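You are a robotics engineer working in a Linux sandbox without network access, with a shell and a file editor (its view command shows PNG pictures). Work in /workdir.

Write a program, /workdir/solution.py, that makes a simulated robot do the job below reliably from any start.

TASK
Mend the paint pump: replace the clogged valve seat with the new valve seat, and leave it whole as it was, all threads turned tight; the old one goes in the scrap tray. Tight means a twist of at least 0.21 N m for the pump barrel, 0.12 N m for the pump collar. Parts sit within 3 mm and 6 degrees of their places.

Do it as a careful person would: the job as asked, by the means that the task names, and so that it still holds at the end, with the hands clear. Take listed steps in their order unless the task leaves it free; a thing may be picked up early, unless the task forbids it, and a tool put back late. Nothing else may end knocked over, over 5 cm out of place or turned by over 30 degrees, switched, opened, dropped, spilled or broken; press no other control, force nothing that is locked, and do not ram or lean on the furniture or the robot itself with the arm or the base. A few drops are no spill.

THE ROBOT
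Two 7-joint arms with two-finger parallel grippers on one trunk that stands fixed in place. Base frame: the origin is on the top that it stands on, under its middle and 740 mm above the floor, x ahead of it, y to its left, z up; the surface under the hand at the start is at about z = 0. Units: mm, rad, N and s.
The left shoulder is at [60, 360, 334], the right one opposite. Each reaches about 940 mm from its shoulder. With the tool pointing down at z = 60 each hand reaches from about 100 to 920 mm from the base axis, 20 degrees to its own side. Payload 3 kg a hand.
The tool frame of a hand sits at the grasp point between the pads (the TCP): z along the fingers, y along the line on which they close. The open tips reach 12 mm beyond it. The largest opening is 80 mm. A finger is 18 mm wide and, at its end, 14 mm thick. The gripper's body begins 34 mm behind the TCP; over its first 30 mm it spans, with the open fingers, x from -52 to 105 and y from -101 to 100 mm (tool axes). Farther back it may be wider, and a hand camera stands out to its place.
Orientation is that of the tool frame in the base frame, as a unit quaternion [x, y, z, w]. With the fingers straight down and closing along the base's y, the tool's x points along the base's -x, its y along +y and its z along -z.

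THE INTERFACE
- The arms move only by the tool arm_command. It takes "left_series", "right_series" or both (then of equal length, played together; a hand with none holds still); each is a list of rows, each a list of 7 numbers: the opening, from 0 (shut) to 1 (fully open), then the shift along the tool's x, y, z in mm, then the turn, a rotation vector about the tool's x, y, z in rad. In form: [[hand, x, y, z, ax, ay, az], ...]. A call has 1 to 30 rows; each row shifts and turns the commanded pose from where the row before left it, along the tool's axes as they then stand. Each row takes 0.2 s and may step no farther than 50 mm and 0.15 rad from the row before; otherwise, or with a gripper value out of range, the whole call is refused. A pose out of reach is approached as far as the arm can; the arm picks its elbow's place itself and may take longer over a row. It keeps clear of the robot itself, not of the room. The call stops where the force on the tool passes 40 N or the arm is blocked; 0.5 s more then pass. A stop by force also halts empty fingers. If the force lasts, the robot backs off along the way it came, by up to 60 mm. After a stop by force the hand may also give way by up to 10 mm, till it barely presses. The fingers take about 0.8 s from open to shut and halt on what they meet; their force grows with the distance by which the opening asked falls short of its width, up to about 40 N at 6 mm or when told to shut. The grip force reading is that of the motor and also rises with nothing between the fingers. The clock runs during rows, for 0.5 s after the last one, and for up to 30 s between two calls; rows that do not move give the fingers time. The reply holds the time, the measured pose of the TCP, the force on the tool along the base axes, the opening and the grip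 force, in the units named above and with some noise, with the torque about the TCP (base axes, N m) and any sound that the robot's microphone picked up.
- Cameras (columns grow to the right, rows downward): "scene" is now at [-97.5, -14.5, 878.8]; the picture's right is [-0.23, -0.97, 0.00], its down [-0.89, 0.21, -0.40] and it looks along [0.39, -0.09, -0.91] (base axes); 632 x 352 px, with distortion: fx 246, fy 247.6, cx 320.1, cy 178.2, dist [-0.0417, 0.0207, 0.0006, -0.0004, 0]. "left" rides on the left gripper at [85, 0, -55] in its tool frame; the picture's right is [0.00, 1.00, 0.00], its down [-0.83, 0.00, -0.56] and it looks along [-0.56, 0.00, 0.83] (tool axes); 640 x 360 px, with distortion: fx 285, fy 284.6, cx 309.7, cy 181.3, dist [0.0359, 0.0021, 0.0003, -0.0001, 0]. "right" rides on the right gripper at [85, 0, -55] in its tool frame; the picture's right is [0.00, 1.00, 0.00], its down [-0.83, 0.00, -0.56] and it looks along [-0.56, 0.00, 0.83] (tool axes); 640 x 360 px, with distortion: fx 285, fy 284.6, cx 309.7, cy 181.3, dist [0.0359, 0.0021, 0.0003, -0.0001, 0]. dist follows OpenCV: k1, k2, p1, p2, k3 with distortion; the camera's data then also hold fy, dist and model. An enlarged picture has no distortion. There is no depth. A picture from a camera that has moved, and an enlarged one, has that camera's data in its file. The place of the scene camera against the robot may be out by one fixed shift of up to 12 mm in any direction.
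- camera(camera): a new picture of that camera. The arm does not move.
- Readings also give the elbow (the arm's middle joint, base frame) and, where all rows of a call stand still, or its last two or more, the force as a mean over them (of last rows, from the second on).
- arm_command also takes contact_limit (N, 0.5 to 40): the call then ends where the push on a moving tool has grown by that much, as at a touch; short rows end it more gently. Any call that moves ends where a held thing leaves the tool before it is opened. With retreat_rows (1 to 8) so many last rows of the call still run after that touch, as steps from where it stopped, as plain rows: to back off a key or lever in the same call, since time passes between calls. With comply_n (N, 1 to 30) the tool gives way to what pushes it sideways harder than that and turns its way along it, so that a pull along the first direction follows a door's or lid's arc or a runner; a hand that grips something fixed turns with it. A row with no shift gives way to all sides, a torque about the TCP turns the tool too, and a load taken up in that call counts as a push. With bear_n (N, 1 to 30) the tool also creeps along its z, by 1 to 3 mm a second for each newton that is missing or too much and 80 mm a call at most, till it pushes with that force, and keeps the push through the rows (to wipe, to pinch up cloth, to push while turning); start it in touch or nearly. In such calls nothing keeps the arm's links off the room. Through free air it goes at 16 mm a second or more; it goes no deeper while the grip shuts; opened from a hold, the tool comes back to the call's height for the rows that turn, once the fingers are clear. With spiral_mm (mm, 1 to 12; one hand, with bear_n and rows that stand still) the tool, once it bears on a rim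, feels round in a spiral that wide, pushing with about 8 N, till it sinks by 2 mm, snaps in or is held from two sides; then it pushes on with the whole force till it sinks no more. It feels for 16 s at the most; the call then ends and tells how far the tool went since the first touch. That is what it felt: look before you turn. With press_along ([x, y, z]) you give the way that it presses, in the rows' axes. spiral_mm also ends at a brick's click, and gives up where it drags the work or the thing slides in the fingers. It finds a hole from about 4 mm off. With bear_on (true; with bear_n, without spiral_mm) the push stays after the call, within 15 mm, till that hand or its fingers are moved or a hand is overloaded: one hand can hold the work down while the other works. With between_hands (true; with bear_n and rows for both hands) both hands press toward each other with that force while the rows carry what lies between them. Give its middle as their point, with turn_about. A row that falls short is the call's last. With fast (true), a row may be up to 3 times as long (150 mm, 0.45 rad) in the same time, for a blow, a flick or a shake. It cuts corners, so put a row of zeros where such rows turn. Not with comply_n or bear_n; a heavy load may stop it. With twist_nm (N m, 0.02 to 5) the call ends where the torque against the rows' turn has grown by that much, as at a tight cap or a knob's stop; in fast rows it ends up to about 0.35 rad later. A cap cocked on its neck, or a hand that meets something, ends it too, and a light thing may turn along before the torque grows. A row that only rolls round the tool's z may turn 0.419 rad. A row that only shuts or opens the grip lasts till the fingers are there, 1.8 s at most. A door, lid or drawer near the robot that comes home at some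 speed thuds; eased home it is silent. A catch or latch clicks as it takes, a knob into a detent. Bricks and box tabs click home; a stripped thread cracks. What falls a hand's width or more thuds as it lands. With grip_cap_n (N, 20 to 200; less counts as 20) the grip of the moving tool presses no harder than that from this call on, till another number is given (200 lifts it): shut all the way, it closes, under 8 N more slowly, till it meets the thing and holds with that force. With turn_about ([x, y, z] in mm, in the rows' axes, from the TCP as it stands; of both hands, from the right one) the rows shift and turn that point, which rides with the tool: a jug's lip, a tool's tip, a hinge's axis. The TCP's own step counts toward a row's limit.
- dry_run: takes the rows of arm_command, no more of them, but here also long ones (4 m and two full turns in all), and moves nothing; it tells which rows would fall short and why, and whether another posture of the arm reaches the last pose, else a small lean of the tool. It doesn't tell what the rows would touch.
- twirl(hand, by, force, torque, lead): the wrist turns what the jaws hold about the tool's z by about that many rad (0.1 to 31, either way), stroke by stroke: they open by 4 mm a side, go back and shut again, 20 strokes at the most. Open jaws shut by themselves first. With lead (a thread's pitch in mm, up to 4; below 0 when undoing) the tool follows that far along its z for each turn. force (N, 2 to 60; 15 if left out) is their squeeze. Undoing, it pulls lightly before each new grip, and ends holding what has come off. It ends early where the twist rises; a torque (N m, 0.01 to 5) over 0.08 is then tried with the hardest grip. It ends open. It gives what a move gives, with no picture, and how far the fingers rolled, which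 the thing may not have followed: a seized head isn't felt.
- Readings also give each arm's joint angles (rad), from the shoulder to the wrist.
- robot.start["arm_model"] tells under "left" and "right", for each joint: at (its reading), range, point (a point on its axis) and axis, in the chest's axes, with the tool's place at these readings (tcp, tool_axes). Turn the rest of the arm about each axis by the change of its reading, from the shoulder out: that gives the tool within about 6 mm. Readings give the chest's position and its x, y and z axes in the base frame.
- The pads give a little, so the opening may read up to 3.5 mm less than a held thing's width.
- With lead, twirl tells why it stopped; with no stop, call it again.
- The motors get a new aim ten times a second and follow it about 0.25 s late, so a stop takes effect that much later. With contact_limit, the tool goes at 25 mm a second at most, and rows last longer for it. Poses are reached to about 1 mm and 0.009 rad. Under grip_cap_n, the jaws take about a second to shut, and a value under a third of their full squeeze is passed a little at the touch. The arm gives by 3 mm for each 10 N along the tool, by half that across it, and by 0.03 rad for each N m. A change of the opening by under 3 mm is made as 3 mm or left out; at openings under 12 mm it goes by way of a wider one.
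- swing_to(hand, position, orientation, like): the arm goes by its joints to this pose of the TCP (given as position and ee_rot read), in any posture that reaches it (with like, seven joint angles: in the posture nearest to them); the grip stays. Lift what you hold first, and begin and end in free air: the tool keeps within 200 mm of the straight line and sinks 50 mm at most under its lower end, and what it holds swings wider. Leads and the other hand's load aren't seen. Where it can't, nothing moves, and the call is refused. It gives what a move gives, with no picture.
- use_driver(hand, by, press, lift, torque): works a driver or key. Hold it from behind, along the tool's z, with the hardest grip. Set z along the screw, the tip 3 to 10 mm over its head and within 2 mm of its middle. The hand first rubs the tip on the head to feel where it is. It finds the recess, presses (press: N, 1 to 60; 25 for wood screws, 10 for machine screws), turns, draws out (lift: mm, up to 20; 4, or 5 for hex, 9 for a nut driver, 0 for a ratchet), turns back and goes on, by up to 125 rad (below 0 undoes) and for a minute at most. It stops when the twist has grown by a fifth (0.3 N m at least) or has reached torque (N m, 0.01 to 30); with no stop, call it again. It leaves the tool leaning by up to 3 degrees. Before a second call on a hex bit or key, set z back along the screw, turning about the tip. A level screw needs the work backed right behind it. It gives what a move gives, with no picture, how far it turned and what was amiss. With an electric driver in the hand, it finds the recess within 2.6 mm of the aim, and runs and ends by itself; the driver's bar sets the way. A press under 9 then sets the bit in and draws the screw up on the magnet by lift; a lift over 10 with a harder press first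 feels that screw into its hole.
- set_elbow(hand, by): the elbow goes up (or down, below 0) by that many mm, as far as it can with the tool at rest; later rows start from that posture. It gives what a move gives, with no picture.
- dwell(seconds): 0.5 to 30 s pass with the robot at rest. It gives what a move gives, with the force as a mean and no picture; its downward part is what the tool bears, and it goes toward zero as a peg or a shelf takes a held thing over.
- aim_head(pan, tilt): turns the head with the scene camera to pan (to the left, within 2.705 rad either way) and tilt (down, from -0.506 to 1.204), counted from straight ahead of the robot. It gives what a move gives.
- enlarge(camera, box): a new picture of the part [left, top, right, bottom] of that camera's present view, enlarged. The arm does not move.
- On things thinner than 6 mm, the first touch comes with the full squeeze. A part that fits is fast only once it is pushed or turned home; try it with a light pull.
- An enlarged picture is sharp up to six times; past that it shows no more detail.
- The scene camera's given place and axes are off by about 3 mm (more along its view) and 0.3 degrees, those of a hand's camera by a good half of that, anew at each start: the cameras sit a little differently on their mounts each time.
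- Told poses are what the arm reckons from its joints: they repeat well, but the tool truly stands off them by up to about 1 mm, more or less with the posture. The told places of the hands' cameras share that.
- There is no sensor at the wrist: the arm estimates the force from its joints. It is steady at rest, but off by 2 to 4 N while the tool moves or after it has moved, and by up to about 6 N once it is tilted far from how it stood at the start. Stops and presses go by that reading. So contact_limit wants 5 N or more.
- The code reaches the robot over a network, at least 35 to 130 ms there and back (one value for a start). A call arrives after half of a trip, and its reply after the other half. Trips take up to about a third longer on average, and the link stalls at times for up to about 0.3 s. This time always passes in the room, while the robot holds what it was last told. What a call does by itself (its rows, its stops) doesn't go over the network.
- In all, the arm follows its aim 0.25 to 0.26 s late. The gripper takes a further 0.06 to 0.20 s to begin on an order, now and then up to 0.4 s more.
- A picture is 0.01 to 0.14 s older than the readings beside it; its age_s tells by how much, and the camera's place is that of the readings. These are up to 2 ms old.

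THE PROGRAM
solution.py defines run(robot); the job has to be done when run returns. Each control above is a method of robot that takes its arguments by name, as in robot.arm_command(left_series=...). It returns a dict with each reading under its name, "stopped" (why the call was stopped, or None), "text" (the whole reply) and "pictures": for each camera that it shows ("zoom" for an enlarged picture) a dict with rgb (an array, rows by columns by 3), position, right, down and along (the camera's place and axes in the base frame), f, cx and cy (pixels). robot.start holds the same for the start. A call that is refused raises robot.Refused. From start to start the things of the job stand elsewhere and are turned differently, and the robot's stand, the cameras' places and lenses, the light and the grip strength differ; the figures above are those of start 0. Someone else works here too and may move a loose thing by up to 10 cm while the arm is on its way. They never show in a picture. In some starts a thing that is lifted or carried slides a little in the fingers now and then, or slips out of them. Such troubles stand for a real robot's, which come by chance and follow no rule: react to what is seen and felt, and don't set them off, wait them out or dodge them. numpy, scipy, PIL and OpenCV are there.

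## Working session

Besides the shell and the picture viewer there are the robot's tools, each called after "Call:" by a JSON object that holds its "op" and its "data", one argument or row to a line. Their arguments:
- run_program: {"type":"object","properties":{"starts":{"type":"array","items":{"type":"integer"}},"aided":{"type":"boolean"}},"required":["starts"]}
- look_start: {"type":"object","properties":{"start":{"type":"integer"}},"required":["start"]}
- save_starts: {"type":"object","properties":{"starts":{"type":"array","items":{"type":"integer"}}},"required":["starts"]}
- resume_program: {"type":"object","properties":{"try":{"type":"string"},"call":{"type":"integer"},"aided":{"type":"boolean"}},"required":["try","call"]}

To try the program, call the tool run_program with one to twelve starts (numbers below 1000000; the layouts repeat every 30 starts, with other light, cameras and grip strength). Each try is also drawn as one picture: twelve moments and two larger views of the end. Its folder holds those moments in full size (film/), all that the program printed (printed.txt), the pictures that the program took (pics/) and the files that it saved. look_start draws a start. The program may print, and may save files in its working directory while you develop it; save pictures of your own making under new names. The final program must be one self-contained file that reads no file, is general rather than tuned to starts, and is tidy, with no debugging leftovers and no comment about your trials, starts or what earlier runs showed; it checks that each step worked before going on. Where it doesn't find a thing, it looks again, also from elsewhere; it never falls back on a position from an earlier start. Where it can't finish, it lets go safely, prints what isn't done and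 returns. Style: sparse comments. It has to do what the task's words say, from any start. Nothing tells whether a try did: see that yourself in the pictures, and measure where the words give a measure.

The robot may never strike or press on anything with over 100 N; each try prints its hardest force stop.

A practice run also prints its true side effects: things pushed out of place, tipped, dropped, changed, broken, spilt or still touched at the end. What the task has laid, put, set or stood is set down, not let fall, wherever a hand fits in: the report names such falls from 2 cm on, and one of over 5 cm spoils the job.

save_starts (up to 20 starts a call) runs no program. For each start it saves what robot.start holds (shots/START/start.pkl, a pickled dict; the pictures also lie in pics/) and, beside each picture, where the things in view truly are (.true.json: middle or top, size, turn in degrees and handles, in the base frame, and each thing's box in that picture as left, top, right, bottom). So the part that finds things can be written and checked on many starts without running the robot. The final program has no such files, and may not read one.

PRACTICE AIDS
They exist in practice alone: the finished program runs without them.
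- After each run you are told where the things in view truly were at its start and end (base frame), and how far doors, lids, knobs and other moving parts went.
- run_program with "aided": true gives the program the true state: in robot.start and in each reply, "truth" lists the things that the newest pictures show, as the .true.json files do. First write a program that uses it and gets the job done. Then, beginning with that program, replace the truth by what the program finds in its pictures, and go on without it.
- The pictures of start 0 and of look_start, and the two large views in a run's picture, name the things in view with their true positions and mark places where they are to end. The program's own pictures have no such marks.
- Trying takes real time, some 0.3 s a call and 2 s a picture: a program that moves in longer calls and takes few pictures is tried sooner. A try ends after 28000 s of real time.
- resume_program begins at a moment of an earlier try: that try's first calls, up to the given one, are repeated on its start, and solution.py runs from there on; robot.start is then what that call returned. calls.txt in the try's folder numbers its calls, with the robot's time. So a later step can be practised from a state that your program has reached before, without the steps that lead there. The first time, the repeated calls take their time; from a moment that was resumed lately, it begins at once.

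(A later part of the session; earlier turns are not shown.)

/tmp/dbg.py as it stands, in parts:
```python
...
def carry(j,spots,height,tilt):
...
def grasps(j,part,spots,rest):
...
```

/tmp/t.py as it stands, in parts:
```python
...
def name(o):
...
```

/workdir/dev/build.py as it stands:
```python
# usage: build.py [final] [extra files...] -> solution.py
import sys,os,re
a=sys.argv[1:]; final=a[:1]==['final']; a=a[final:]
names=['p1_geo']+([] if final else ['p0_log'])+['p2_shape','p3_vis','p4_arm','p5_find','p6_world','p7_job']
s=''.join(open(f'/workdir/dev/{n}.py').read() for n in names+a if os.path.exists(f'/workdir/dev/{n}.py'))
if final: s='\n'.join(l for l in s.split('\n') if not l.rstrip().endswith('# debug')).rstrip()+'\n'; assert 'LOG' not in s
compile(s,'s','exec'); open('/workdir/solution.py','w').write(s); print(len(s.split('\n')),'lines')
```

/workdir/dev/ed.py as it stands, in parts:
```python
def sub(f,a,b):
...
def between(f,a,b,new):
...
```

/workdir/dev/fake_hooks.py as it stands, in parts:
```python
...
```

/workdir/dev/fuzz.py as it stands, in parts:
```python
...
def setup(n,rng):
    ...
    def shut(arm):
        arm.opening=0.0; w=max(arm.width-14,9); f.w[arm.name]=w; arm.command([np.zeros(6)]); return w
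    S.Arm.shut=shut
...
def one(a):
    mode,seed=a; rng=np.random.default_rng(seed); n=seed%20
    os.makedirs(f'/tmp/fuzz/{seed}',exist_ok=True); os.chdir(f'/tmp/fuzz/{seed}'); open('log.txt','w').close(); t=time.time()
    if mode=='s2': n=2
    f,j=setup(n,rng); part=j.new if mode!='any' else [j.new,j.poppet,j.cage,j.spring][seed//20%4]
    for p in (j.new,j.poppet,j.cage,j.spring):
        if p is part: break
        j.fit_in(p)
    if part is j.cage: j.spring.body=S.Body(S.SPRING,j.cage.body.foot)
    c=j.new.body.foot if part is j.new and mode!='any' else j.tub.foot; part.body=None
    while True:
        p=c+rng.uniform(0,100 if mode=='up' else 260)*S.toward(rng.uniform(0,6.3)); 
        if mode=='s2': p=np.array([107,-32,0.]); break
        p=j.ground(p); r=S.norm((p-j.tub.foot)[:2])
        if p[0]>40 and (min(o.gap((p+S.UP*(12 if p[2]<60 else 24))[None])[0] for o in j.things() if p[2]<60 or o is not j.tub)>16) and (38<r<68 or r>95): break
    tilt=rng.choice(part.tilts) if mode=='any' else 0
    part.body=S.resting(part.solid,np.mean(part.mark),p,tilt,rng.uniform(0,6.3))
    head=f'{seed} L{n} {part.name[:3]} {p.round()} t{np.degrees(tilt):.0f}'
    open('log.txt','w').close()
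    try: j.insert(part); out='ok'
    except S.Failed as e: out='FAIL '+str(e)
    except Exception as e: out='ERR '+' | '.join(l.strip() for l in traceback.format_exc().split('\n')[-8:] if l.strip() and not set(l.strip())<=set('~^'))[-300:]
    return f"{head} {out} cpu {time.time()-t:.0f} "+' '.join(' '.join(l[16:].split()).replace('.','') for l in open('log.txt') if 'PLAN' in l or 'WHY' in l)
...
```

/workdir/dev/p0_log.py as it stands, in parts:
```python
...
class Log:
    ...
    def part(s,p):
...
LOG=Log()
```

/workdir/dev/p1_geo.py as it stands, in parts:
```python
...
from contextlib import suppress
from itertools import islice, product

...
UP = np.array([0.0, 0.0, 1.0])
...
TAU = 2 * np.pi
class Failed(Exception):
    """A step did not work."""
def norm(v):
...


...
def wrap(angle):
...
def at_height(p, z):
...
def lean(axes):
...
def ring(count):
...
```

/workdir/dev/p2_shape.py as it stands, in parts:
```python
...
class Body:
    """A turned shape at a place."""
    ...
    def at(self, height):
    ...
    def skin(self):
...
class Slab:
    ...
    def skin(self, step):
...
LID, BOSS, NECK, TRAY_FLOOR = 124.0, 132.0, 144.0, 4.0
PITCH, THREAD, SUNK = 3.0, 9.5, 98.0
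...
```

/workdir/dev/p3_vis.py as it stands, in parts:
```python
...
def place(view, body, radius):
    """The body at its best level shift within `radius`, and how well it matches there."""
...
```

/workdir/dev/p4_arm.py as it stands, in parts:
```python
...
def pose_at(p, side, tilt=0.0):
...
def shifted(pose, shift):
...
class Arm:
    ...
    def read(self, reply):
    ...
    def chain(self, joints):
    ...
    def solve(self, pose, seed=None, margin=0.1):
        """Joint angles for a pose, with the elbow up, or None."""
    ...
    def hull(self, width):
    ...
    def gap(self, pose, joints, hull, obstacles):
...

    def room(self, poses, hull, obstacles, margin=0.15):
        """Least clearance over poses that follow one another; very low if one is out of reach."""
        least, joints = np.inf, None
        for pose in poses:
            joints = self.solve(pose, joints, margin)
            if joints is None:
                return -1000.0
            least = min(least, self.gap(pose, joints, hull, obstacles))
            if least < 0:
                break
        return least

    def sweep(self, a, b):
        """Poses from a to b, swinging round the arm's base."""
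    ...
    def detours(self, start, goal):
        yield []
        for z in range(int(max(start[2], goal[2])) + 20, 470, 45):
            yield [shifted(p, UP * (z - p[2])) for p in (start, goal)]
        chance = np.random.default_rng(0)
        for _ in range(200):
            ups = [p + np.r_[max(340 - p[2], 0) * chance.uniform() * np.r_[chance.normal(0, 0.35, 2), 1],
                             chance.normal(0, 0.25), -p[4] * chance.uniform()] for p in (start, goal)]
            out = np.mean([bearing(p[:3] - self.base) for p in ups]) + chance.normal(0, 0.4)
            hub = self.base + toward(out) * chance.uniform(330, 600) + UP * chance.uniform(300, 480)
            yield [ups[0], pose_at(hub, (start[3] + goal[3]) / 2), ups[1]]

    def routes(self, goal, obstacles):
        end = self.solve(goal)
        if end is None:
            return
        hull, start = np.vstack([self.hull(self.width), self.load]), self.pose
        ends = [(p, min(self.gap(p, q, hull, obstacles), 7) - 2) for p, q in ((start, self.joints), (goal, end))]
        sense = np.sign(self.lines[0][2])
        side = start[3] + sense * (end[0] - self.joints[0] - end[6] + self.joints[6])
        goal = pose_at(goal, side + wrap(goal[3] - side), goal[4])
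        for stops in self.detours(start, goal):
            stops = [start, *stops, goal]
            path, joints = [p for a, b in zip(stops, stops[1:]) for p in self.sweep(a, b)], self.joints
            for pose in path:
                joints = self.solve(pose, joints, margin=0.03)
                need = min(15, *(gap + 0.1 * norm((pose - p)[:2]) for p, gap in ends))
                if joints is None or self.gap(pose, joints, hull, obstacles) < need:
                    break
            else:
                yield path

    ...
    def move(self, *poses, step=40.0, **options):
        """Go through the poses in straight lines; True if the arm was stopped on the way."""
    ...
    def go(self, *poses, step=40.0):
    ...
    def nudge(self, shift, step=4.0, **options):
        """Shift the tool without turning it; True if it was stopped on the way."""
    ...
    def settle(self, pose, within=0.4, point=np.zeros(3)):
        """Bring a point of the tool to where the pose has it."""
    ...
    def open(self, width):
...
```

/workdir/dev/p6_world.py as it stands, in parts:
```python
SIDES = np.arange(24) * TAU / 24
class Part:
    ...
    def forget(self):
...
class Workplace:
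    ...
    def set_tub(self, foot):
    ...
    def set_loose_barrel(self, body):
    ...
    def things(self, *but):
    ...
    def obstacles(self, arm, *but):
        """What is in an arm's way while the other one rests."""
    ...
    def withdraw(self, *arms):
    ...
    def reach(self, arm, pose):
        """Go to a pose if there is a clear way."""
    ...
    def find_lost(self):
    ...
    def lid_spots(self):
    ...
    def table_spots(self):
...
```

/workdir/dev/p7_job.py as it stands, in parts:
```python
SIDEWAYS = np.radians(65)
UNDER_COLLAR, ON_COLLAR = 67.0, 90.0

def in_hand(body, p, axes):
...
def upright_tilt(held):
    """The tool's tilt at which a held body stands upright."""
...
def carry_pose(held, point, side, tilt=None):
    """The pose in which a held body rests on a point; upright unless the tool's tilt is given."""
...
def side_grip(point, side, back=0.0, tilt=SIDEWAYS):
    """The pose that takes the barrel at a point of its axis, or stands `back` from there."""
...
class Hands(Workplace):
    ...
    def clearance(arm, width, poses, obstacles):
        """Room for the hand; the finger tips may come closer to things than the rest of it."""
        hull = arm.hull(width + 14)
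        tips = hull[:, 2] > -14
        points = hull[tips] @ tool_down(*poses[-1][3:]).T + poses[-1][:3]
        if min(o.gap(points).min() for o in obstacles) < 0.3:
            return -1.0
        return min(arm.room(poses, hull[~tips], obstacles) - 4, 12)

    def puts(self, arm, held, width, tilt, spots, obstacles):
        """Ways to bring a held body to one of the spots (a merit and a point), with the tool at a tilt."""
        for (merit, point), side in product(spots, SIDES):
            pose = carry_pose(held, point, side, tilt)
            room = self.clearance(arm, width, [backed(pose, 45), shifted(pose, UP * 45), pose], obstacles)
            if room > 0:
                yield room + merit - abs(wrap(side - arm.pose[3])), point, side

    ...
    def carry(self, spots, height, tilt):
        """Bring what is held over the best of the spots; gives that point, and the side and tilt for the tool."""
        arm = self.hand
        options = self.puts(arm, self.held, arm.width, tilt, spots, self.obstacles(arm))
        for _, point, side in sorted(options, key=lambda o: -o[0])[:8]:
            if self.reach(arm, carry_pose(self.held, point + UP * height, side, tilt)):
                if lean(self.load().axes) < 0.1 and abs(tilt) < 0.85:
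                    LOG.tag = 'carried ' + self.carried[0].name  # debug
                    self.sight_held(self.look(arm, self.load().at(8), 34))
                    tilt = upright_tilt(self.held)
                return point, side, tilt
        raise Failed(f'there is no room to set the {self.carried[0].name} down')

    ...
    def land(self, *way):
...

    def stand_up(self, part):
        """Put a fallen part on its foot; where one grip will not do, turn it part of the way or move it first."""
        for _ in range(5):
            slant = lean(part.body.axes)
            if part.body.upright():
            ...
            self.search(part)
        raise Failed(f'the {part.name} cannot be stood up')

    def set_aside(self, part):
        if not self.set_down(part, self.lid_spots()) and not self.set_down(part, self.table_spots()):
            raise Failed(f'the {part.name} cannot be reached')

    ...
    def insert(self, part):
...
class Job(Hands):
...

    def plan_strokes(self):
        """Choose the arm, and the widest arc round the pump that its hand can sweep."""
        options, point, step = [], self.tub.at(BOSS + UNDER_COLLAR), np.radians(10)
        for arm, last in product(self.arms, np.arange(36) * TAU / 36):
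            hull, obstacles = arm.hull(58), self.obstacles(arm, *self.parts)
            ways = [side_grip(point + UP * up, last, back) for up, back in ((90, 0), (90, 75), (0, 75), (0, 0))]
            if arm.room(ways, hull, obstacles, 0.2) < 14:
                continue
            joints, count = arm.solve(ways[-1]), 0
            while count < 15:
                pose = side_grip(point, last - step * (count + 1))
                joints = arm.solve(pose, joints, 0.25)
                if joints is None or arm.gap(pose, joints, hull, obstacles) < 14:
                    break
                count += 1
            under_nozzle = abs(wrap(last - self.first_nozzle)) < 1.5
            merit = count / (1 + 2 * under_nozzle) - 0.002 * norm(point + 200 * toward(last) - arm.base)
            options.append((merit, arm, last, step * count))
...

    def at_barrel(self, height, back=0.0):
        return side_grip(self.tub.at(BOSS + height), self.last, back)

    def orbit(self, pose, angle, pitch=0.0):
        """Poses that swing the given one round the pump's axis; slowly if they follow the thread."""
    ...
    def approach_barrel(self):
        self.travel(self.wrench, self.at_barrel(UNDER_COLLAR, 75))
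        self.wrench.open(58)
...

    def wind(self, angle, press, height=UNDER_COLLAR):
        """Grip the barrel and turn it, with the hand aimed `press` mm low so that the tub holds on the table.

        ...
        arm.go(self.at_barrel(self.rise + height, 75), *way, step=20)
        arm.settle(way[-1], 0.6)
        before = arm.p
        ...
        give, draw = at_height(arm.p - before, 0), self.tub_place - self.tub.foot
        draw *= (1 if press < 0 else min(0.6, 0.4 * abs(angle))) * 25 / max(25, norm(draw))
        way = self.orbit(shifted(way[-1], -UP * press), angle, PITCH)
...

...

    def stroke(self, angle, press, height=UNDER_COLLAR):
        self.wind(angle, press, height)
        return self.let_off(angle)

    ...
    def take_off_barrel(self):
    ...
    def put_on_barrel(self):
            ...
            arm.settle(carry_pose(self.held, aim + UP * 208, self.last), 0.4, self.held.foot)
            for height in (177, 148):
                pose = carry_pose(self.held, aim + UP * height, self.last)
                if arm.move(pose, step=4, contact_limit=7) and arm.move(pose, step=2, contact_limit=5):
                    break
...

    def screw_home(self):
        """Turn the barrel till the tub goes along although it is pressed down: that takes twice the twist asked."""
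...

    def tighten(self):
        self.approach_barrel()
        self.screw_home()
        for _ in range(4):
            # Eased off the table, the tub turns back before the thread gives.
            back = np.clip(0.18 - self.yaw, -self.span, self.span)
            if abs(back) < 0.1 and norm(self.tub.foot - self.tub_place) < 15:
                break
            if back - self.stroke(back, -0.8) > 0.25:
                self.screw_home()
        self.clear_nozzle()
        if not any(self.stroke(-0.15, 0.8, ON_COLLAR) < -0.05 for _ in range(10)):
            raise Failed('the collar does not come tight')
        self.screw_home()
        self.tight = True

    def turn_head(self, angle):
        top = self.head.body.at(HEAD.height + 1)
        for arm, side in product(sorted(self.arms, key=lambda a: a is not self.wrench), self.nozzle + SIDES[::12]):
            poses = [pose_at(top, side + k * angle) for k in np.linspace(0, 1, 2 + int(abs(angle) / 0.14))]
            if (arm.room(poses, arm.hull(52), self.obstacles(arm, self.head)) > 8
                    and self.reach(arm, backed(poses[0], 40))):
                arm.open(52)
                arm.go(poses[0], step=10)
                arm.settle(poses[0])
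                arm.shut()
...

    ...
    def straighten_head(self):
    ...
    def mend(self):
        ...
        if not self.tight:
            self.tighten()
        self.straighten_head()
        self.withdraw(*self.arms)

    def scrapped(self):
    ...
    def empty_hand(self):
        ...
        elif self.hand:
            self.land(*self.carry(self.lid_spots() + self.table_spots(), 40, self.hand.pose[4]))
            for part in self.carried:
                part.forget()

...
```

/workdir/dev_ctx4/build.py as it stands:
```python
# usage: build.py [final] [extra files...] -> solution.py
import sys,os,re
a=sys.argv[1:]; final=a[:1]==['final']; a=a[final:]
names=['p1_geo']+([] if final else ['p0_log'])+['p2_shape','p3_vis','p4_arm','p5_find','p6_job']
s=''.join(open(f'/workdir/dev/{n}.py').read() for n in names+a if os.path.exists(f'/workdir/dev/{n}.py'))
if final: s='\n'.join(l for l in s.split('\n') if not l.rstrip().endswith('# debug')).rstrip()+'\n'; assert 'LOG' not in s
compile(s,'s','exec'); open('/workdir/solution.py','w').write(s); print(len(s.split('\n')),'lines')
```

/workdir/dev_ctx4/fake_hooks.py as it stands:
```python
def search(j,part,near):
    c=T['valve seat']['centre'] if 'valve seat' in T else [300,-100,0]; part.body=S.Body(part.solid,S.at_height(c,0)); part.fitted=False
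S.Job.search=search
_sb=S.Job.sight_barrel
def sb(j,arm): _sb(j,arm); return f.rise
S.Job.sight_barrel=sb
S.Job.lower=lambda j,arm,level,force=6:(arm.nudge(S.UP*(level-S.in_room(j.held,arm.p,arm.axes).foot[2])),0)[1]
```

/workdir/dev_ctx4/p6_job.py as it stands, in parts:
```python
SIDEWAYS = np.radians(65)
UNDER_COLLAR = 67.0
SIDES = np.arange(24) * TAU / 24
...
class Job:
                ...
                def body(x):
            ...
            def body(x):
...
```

```bash
cd /workdir && cat dev/ed.py && cat > /tmp/e.py <<'EOF'
exec(open('/workdir/dev/ed.py').read())
J='p7_job'
sub(J,"UNDER_COLLAR, ON_COLLAR = 67.0, 90.0","UNDER_COLLAR = 67.0")
between(J,"    def screw_home(self):","    def turn_head(self, angle):",'''    def tighten(self):
        """Turn the barrel till the tub goes along although it is pressed down: that takes twice the twist asked."""
        self.approach_barrel()
        followed = 0.0
        for _ in range(int(5 * TAU / self.span) + 18):
            angle = np.clip((self.rise - 1.1) * TAU / PITCH, 0.3, self.span)
            along = -self.stroke(-angle, 1.7)
            followed = (followed + along) * (along > 0.03 * angle)
            if followed > max(0.05, 0.15 * angle):
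                self.tight = self.rise < 1.8
                break
        if not self.tight:
            self.take_off_barrel()
            raise Failed('the barrel does not screw home')

    def turn_tub_back(self):
        """Only the tightening way leaves the thread tight, so the tub may have to go all round."""
        self.approach_barrel()
        for _ in range(int(2 * TAU / self.span) + 4):
            self.stroke(-min(self.yaw % TAU, self.span), 0.4)
            if abs(self.yaw) < 0.2:
                return
        raise Failed('the tub does not turn back')

''')
sub(J,'''            self.tighten()
        self.straighten_head()''','''            self.tighten()
        if abs(self.yaw) > 0.4:
            self.turn_tub_back()
        self.straighten_head()''')
sub(J,'''    def at_barrel(self, height, back=0.0):
        return side_grip(self.tub.at(BOSS + height), self.last, back)''','''    def at_barrel(self, rise=0.0, back=75.0):
        return side_grip(self.tub.at(BOSS + UNDER_COLLAR + rise), self.last, back)''')
s=open('/workdir/dev/p7_job.py').read().replace("self.at_barrel(UNDER_COLLAR, 75)","self.at_barrel()"); open('/workdir/dev/p7_job.py','w').write(s)
between(J,"    def wind(self, angle, press, height=UNDER_COLLAR):","        arm.settle(way[-1], 0.6)",'''    def wind(self, angle, press):
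        """Grip the barrel and turn it, with the hand aimed `press` mm low so that the tub holds on the table.

        On the way the hand draws the tub toward its place.
        """
        arm = self.wrench
        way = self.orbit(self.at_barrel(self.rise, 0), -max(angle, 0))
        arm.go(self.at_barrel(self.rise), *way, step=20)
''')
sub(J,"draw *= (1 if press < 0 else min(0.6, 0.4 * abs(angle))) * 25 / max(25, norm(draw))","draw *= min(0.6, 0.4 * abs(angle)) * 25 / max(25, norm(draw))")
sub(J,'''    def stroke(self, angle, press, height=UNDER_COLLAR):
        self.wind(angle, press, height)''','''    def stroke(self, angle, press):
        self.wind(angle, press)''')
sub(J,'''            for height in (177, 148):
                pose = carry_pose(self.held, aim + UP * height, self.last)
                if arm.move(pose, step=4, contact_limit=7) and arm.move(pose, step=2, contact_limit=5):''','''            # Once the cage is inside, a step in the bore may need a push to get past it.
            for height, push in ((177, 5), (164, 5), (148, 25)):
                pose = carry_pose(self.held, aim + UP * height, self.last)
                if arm.move(pose, step=4, contact_limit=7) and arm.move(pose, step=2, contact_limit=push):''')
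sub(J,'''        if min(o.gap(points).min() for o in obstacles) < 0.3:
            return -1.0
        return min(arm.room(poses, hull[~tips], obstacles) - 4, 12)

    def puts(self, arm, held, width, tilt, spots, obstacles):''','''        gap = min(o.gap(points).min() for o in obstacles)
        return gap - 1 if gap < -1 else min(arm.room(poses, hull[~tips], obstacles) - 4, 12 if gap > 0.3 else gap - 1)

    def puts(self, arm, held, width, tilt, spots, obstacles, least=0.0):''')
sub(J,'''            if room > 0:
                yield room + merit''','''            if room > least:
                yield room + merit''')
sub(J,"options = self.puts(arm, self.held, arm.width, tilt, spots, self.obstacles(arm))","options = self.puts(arm, self.held, arm.width, tilt, spots, self.obstacles(arm), -2)")
A='p4_arm'
sub(A,'''        goal = pose_at(goal, side + wrap(goal[3] - side), goal[4])
        for stops in self.detours(start, goal):
            stops = [start, *stops, goal]
''','''        side += wrap(goal[3] - side)
        ways_round = [side] + [s for s in (side - TAU, side + TAU) if abs(s - start[3]) < 5.5]
        for stops in chain(*zip(*(self.detours(start, pose_at(goal, s, goal[4])) for s in ways_round))):
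''')
sub(A,'''        yield []
''','''        yield [start, goal]
''')
sub(A,"yield [shifted(p, UP * (z - p[2])) for p in (start, goal)]","yield [start, *(shifted(p, UP * (z - p[2])) for p in (start, goal)), goal]")
sub(A,"yield [ups[0], pose_at(hub, (start[3] + goal[3]) / 2), ups[1]]","yield [start, ups[0], pose_at(hub, (start[3] + goal[3]) / 2), ups[1], goal]")
sub('p1_geo',"import islice, product","import chain, islice, product")
EOF
python3 /tmp/e.py && python3 dev/build.py && sed -n '/def routes/,/def can_follow/p' dev/p4_arm.py
```

```text
def sub(f,a,b):
    f='/workdir/dev/'+f; s=open(f).read(); assert s.count(a)==1,(f,s.count(a),a); open(f,'w').write(s.replace(a,b))
def between(f,a,b,new):
    f='/workdir/dev/'+f; s=open(f).read(); assert s.count(a)==1,(f,s.count(a),a); i=s.index(a); j=s.index(b,i+1) if b else len(s); open(f,'w').write(s[:i]+new+s[j:])Traceback (most recent call last):
  File "/tmp/e.py", line 3, in <module>
    sub(J,"UNDER_COLLAR, ON_COLLAR = 67.0, 90.0","UNDER_COLLAR = 67.0")
    ~~~^^^^^^^^^^^^^^^^^^^^^^^^^^^^^^^^^^^^^^^^^^^^^^^^^^^^^^^^^^^^^^^^
  File "<string>", line 2, in sub
FileNotFoundError: [Errno 2] No such file or directory: '/workdir/dev/p7_job'
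```

```bash
cd /workdir && sed -i "s/f='\/workdir\/dev\/'+f;/f='\/workdir\/dev\/'+f.removesuffix('.py')+'.py';/" dev/ed.py && python3 /tmp/e.py && python3 dev/build.py && sed -n '/def routes/,/def can_follow/p' dev/p4_arm.py; cat > /tmp/t2.py <<'EOF'
import sys,os,time; sys.path.insert(0,'/workdir/dev')
import fuzz,numpy as np
from fuzz import S
os.chdir('/tmp')
f,j=fuzz.setup(2,np.random.default_rng(0))
j.set_loose_barrel(S.Body(S.BARREL,[265,269,0])); j.nozzle=np.radians(-109)
j.cage.body=S.Body(S.CAGE,[303,100,124]); j.spring.body=S.Body(S.SPRING,j.cage.body.at(27)); j.poppet.body=S.Body(S.POPPET,[214,137,124])
j.new.body=S.Body(S.SEAT,[107.5,-32.4,0]); R=j.arms[1]
print(j.reach(R,S.pose_at([130.9,-56.3,55.3],np.radians(-45),np.radians(47))),R.joints)
j.hand=R; j.carried=[j.new]; j.held=S.in_hand(j.new.body,np.array([109.1,-34.3,27.2]),R.axes); R.load=j.held.skin(); R.width=17.1; j.new.forget(); R.opening=0; f.w['right']=17.1
o=list(j.puts(R,j.held,17.1,0.82,[(0,j.tub.at(136))],j.obstacles(R),-2)); print([(round(a[0],1),np.degrees(a[2]).round()) for a in o])
for _,p,side in o:
    t=time.time(); g=S.carry_pose(j.held,p+S.UP*36,side,.82); print(np.degrees(side).round(),R.solve(g), next(R.routes(g,j.obstacles(R)),None) is not None,time.time()-t)
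EOF
OMP_NUM_THREADS=1 python3 /tmp/t2.py
```

```text
1947 lines
    def routes(self, goal, obstacles):
        end = self.solve(goal)
        if end is None:
            return
        hull, start = np.vstack([self.hull(self.width), self.load]), self.pose
        ends = [(p, min(self.gap(p, q, hull, obstacles), 7) - 2) for p, q in ((start, self.joints), (goal, end))]
        sense = np.sign(self.lines[0][2])
        side = start[3] + sense * (end[0] - self.joints[0] - end[6] + self.joints[6])
        side += wrap(goal[3] - side)
        ways_round = [side] + [s for s in (side - TAU, side + TAU) if abs(s - start[3]) < 5.5]
        for stops in chain(*zip(*(self.detours(start, pose_at(goal, s, goal[4])) for s in ways_round))):
            path, joints = [p for a, b in zip(stops, stops[1:]) for p in self.sweep(a, b)], self.joints
            for pose in path:
                joints = self.solve(pose, joints, margin=0.03)
                need = min(15, *(gap + 0.1 * norm((pose - p)[:2]) for p, gap in ends))
                if joints is None or self.gap(pose, joints, hull, obstacles) < need:
                    break
            else:
                yield path

    def can_follow(self, path):
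True [0.95 0.17 0.11 2.85 1.74 0.78 0.16]
[(np.float64(10.4), np.float64(225.0))]
225.0 [ 1.19 -0.   -0.05  2.52 -2.12  0.3  -0.76] True 0.44924306869506836
```

```bash
cd /workdir && cat > /tmp/e.py <<'EOF'
exec(open('/workdir/dev/ed.py').read())
J='p7_job'
sub(J,'''            self.land(*self.carry(self.lid_spots() + self.table_spots(), 40, self.hand.pose[4]))
''','''            tilt = np.clip(upright_tilt(self.held), -0.45, 0.72)
            self.land(*self.carry(self.lid_spots() + self.table_spots(), 40, tilt))
''')
sub(J,'''    def stand_up(self, part):''','''    def neck_grips(self):
        """The arms and sides from which the tub can be taken by its neck."""
        return [(arm, side) for arm, side in product(self.arms, SIDES[::2]) for pose in [pose_at(self.tub.at(150), side)]
                if self.clearance(arm, 31, [shifted(pose, UP * 45), pose], self.obstacles(arm)) > -3]

    def make_room(self, part):
        """Slide the tub away from a part that no hand gets at. Screwing the barrel on draws it back."""
        start, grips = self.tub.foot, self.neck_grips()
        around = [thing for thing in self.things() if thing.gap(self.tub.at(LID - 8)[None]) > 78]
        places = [self.tub_place + way for far in (40, 70) for way in
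                  sorted(far * ring(12), key=lambda w: -norm(self.tub_place + w - part.body.foot))[:5]]
        for foot in places if grips and part.body.foot[2] < 60 else ():
            wall = np.vstack([foot + 79 * ring(24) + UP * z for z in (10, 60, 115)])
            if norm(foot - start) < 15 or min(thing.gap(wall).min() for thing in around) < 10:
                continue
            self.set_tub(foot)
            helps = self.grasps(part, self.table_spots(), lean(part.body.axes))
            ways = [grip for grip in self.neck_grips() if grip in grips] if helps else []
            self.set_tub(start)
            for arm, side in ways:
                if self.reach(arm, pose_at(self.tub.at(195), side)):
                    return self.slide_tub(arm, pose_at(self.tub.at(150), side), foot - start)

    def slide_tub(self, arm, pose, way):
        LOG('PLAN slide', arm.name[0], way[:2].round())  # debug
        arm.open(45)
        arm.go(pose, step=10)
        arm.settle(pose, 0.6)
        if abs(arm.shut() - 30) < 4:
            arm.go(shifted(pose, way), step=3)
        arm.open(45)
        self.set_tub(at_height(arm.p, 0))
        arm.nudge(UP * 60, 10)

    def stand_up(self, part):''')
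sub(J,'''        raise Failed(f'the {part.name} cannot be stood up')''','''        self.make_room(part)
        raise Failed(f'the {part.name} cannot be stood up')''')
sub(J,'''            raise Failed(f'the {part.name} cannot be reached')''','''            self.make_room(part)
            raise Failed(f'the {part.name} cannot be reached')''')
between(J,"    def plan_strokes(self):","            under_nozzle =",'''    def plan_strokes(self):
        """Choose the arm, and the widest arc round the pump that its hand can sweep."""
        options, point, step = [], self.tub.at(BOSS + UNDER_COLLAR), np.radians(10)
        points = [point] + [at_height(self.tub_place, point[2])] * (norm(self.tub.foot - self.tub_place) > 10)
        for arm, last in product(self.arms, np.arange(36) * TAU / 36):
            hull, obstacles = arm.hull(58), self.obstacles(arm, *self.parts)
            ways = [side_grip(p + UP * up, last, back) for p in points
                    for up, back in ((90, 0), (90, 75), (0, 75), (0, 0))]
            if arm.room(ways, hull, obstacles, 0.2) < 14:
                continue
            joints, count = arm.solve(ways[-1]), 0
            while count < 15:
                poses = [side_grip(p, last - step * (count + 1)) for p in points]
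                if arm.room(poses, hull, obstacles, 0.25, joints) < 14:
                    break
                joints, count = arm.solve(poses[0], joints), count + 1
''')
A='p4_arm'
sub(A,'''    def room(self, poses, hull, obstacles, margin=0.15):''','''    def room(self, poses, hull, obstacles, margin=0.15, joints=None):''')
sub(A,"        least, joints = np.inf, None\n","        least = np.inf\n")
sub('fuzz',"""    try: j.insert(part); out='ok'
    except S.Failed as e: out='FAIL '+str(e)
""","""    try:
        out=''
        for k in range(4):
            try:
                if k: j.withdraw(*j.arms); j.empty_hand(); j.find_lost(); j.plan_strokes()
                j.insert(part); out+='ok'; break
            except S.Failed as e: out+='('+str(e)[-22:]+') '
        else: out='FAIL '+out
""")
sub('fuzz',"w=max(arm.width-14,9)","w=max(arm.width-14.5,9)")
EOF
python3 /tmp/e.py && python3 dev/build.py && OMP_NUM_THREADS=1 python3 dev/fuzz.py up 0 60 | grep -v "t0 ok" | cut -c1-250
```

```text
1985 lines
1 L1 new [177.  61.   0.] t0 (seat cannot be reached) ok cpu 20 e l [40 0] kes l [ 70 150] l [225 9 9]
4 L4 new [382.  12.   0.] t0 (seat cannot be reached) ok cpu 13 e r [-20 35] kes l [50 30] r [ 0 -9 -9]
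16 L16 new [170.   8.   0.] t0 (seat cannot be reached) ok cpu 82 e r [20 35] kes l [ 50 150] r [45 -9 -9]
22 L2 new [105.   4.   0.] t0 (seat cannot be reached) ok cpu 18 e r [35 20] kes l [ 50 150] l [315 47 47]
23 L3 new [460.  64.   0.] t0 (seat cannot be reached) ok cpu 17 e l [-35 20] kes l [ 60 150] r [15 0 0]
26 L6 new [190. 167.   0.] t0 (seat cannot be reached) ok cpu 13 e r [40 0] kes l [ 60 150] r [30 -9 -9]
34 L14 new [173. 236.   0.] t0 (seat cannot be reached) ok cpu 19 e r [ 35 -20] kes l [60 60] r [105 -17 -17]
41 L1 new [173.  41.   0.] t0 (seat cannot be reached) ok cpu 16 e l [40 0] kes l [ 70 150] l [225 9 9]
```

```bash
cd /workdir && ls && ls dev && wc -l dev/p*.py solution.py && nproc
```

```text
dev
dev_ctx4
pics
runs
shots
solution.py
start0
a1.py
a1base.py
a2.py
build.py
e1.py
e10.py
e11.py
e2.py
e3.py
e4.py
e5.py
e6.py
e7.py
e8.py
e9.py
ed.py
fake.py
fake_hooks.py
fuzz.py
kin.py
last.sh
lf.sh
lg.sh
lib0.py
mont.py
p0_log.py
p1_geo.py
p2_shape.py
p3_vis.py
p4_arm.py
p5_find.py
p6_world.py
p7_job.py
st.sh
tight.py
vt.py
x1.py
x2.py
x20.py
    29 dev/p0_log.py
    80 dev/p1_geo.py
   148 dev/p2_shape.py
   203 dev/p3_vis.py
   272 dev/p4_arm.py
   106 dev/p5_find.py
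   396 dev/p6_world.py
   750 dev/p7_job.py
  1984 solution.py
  3968 total
2
```

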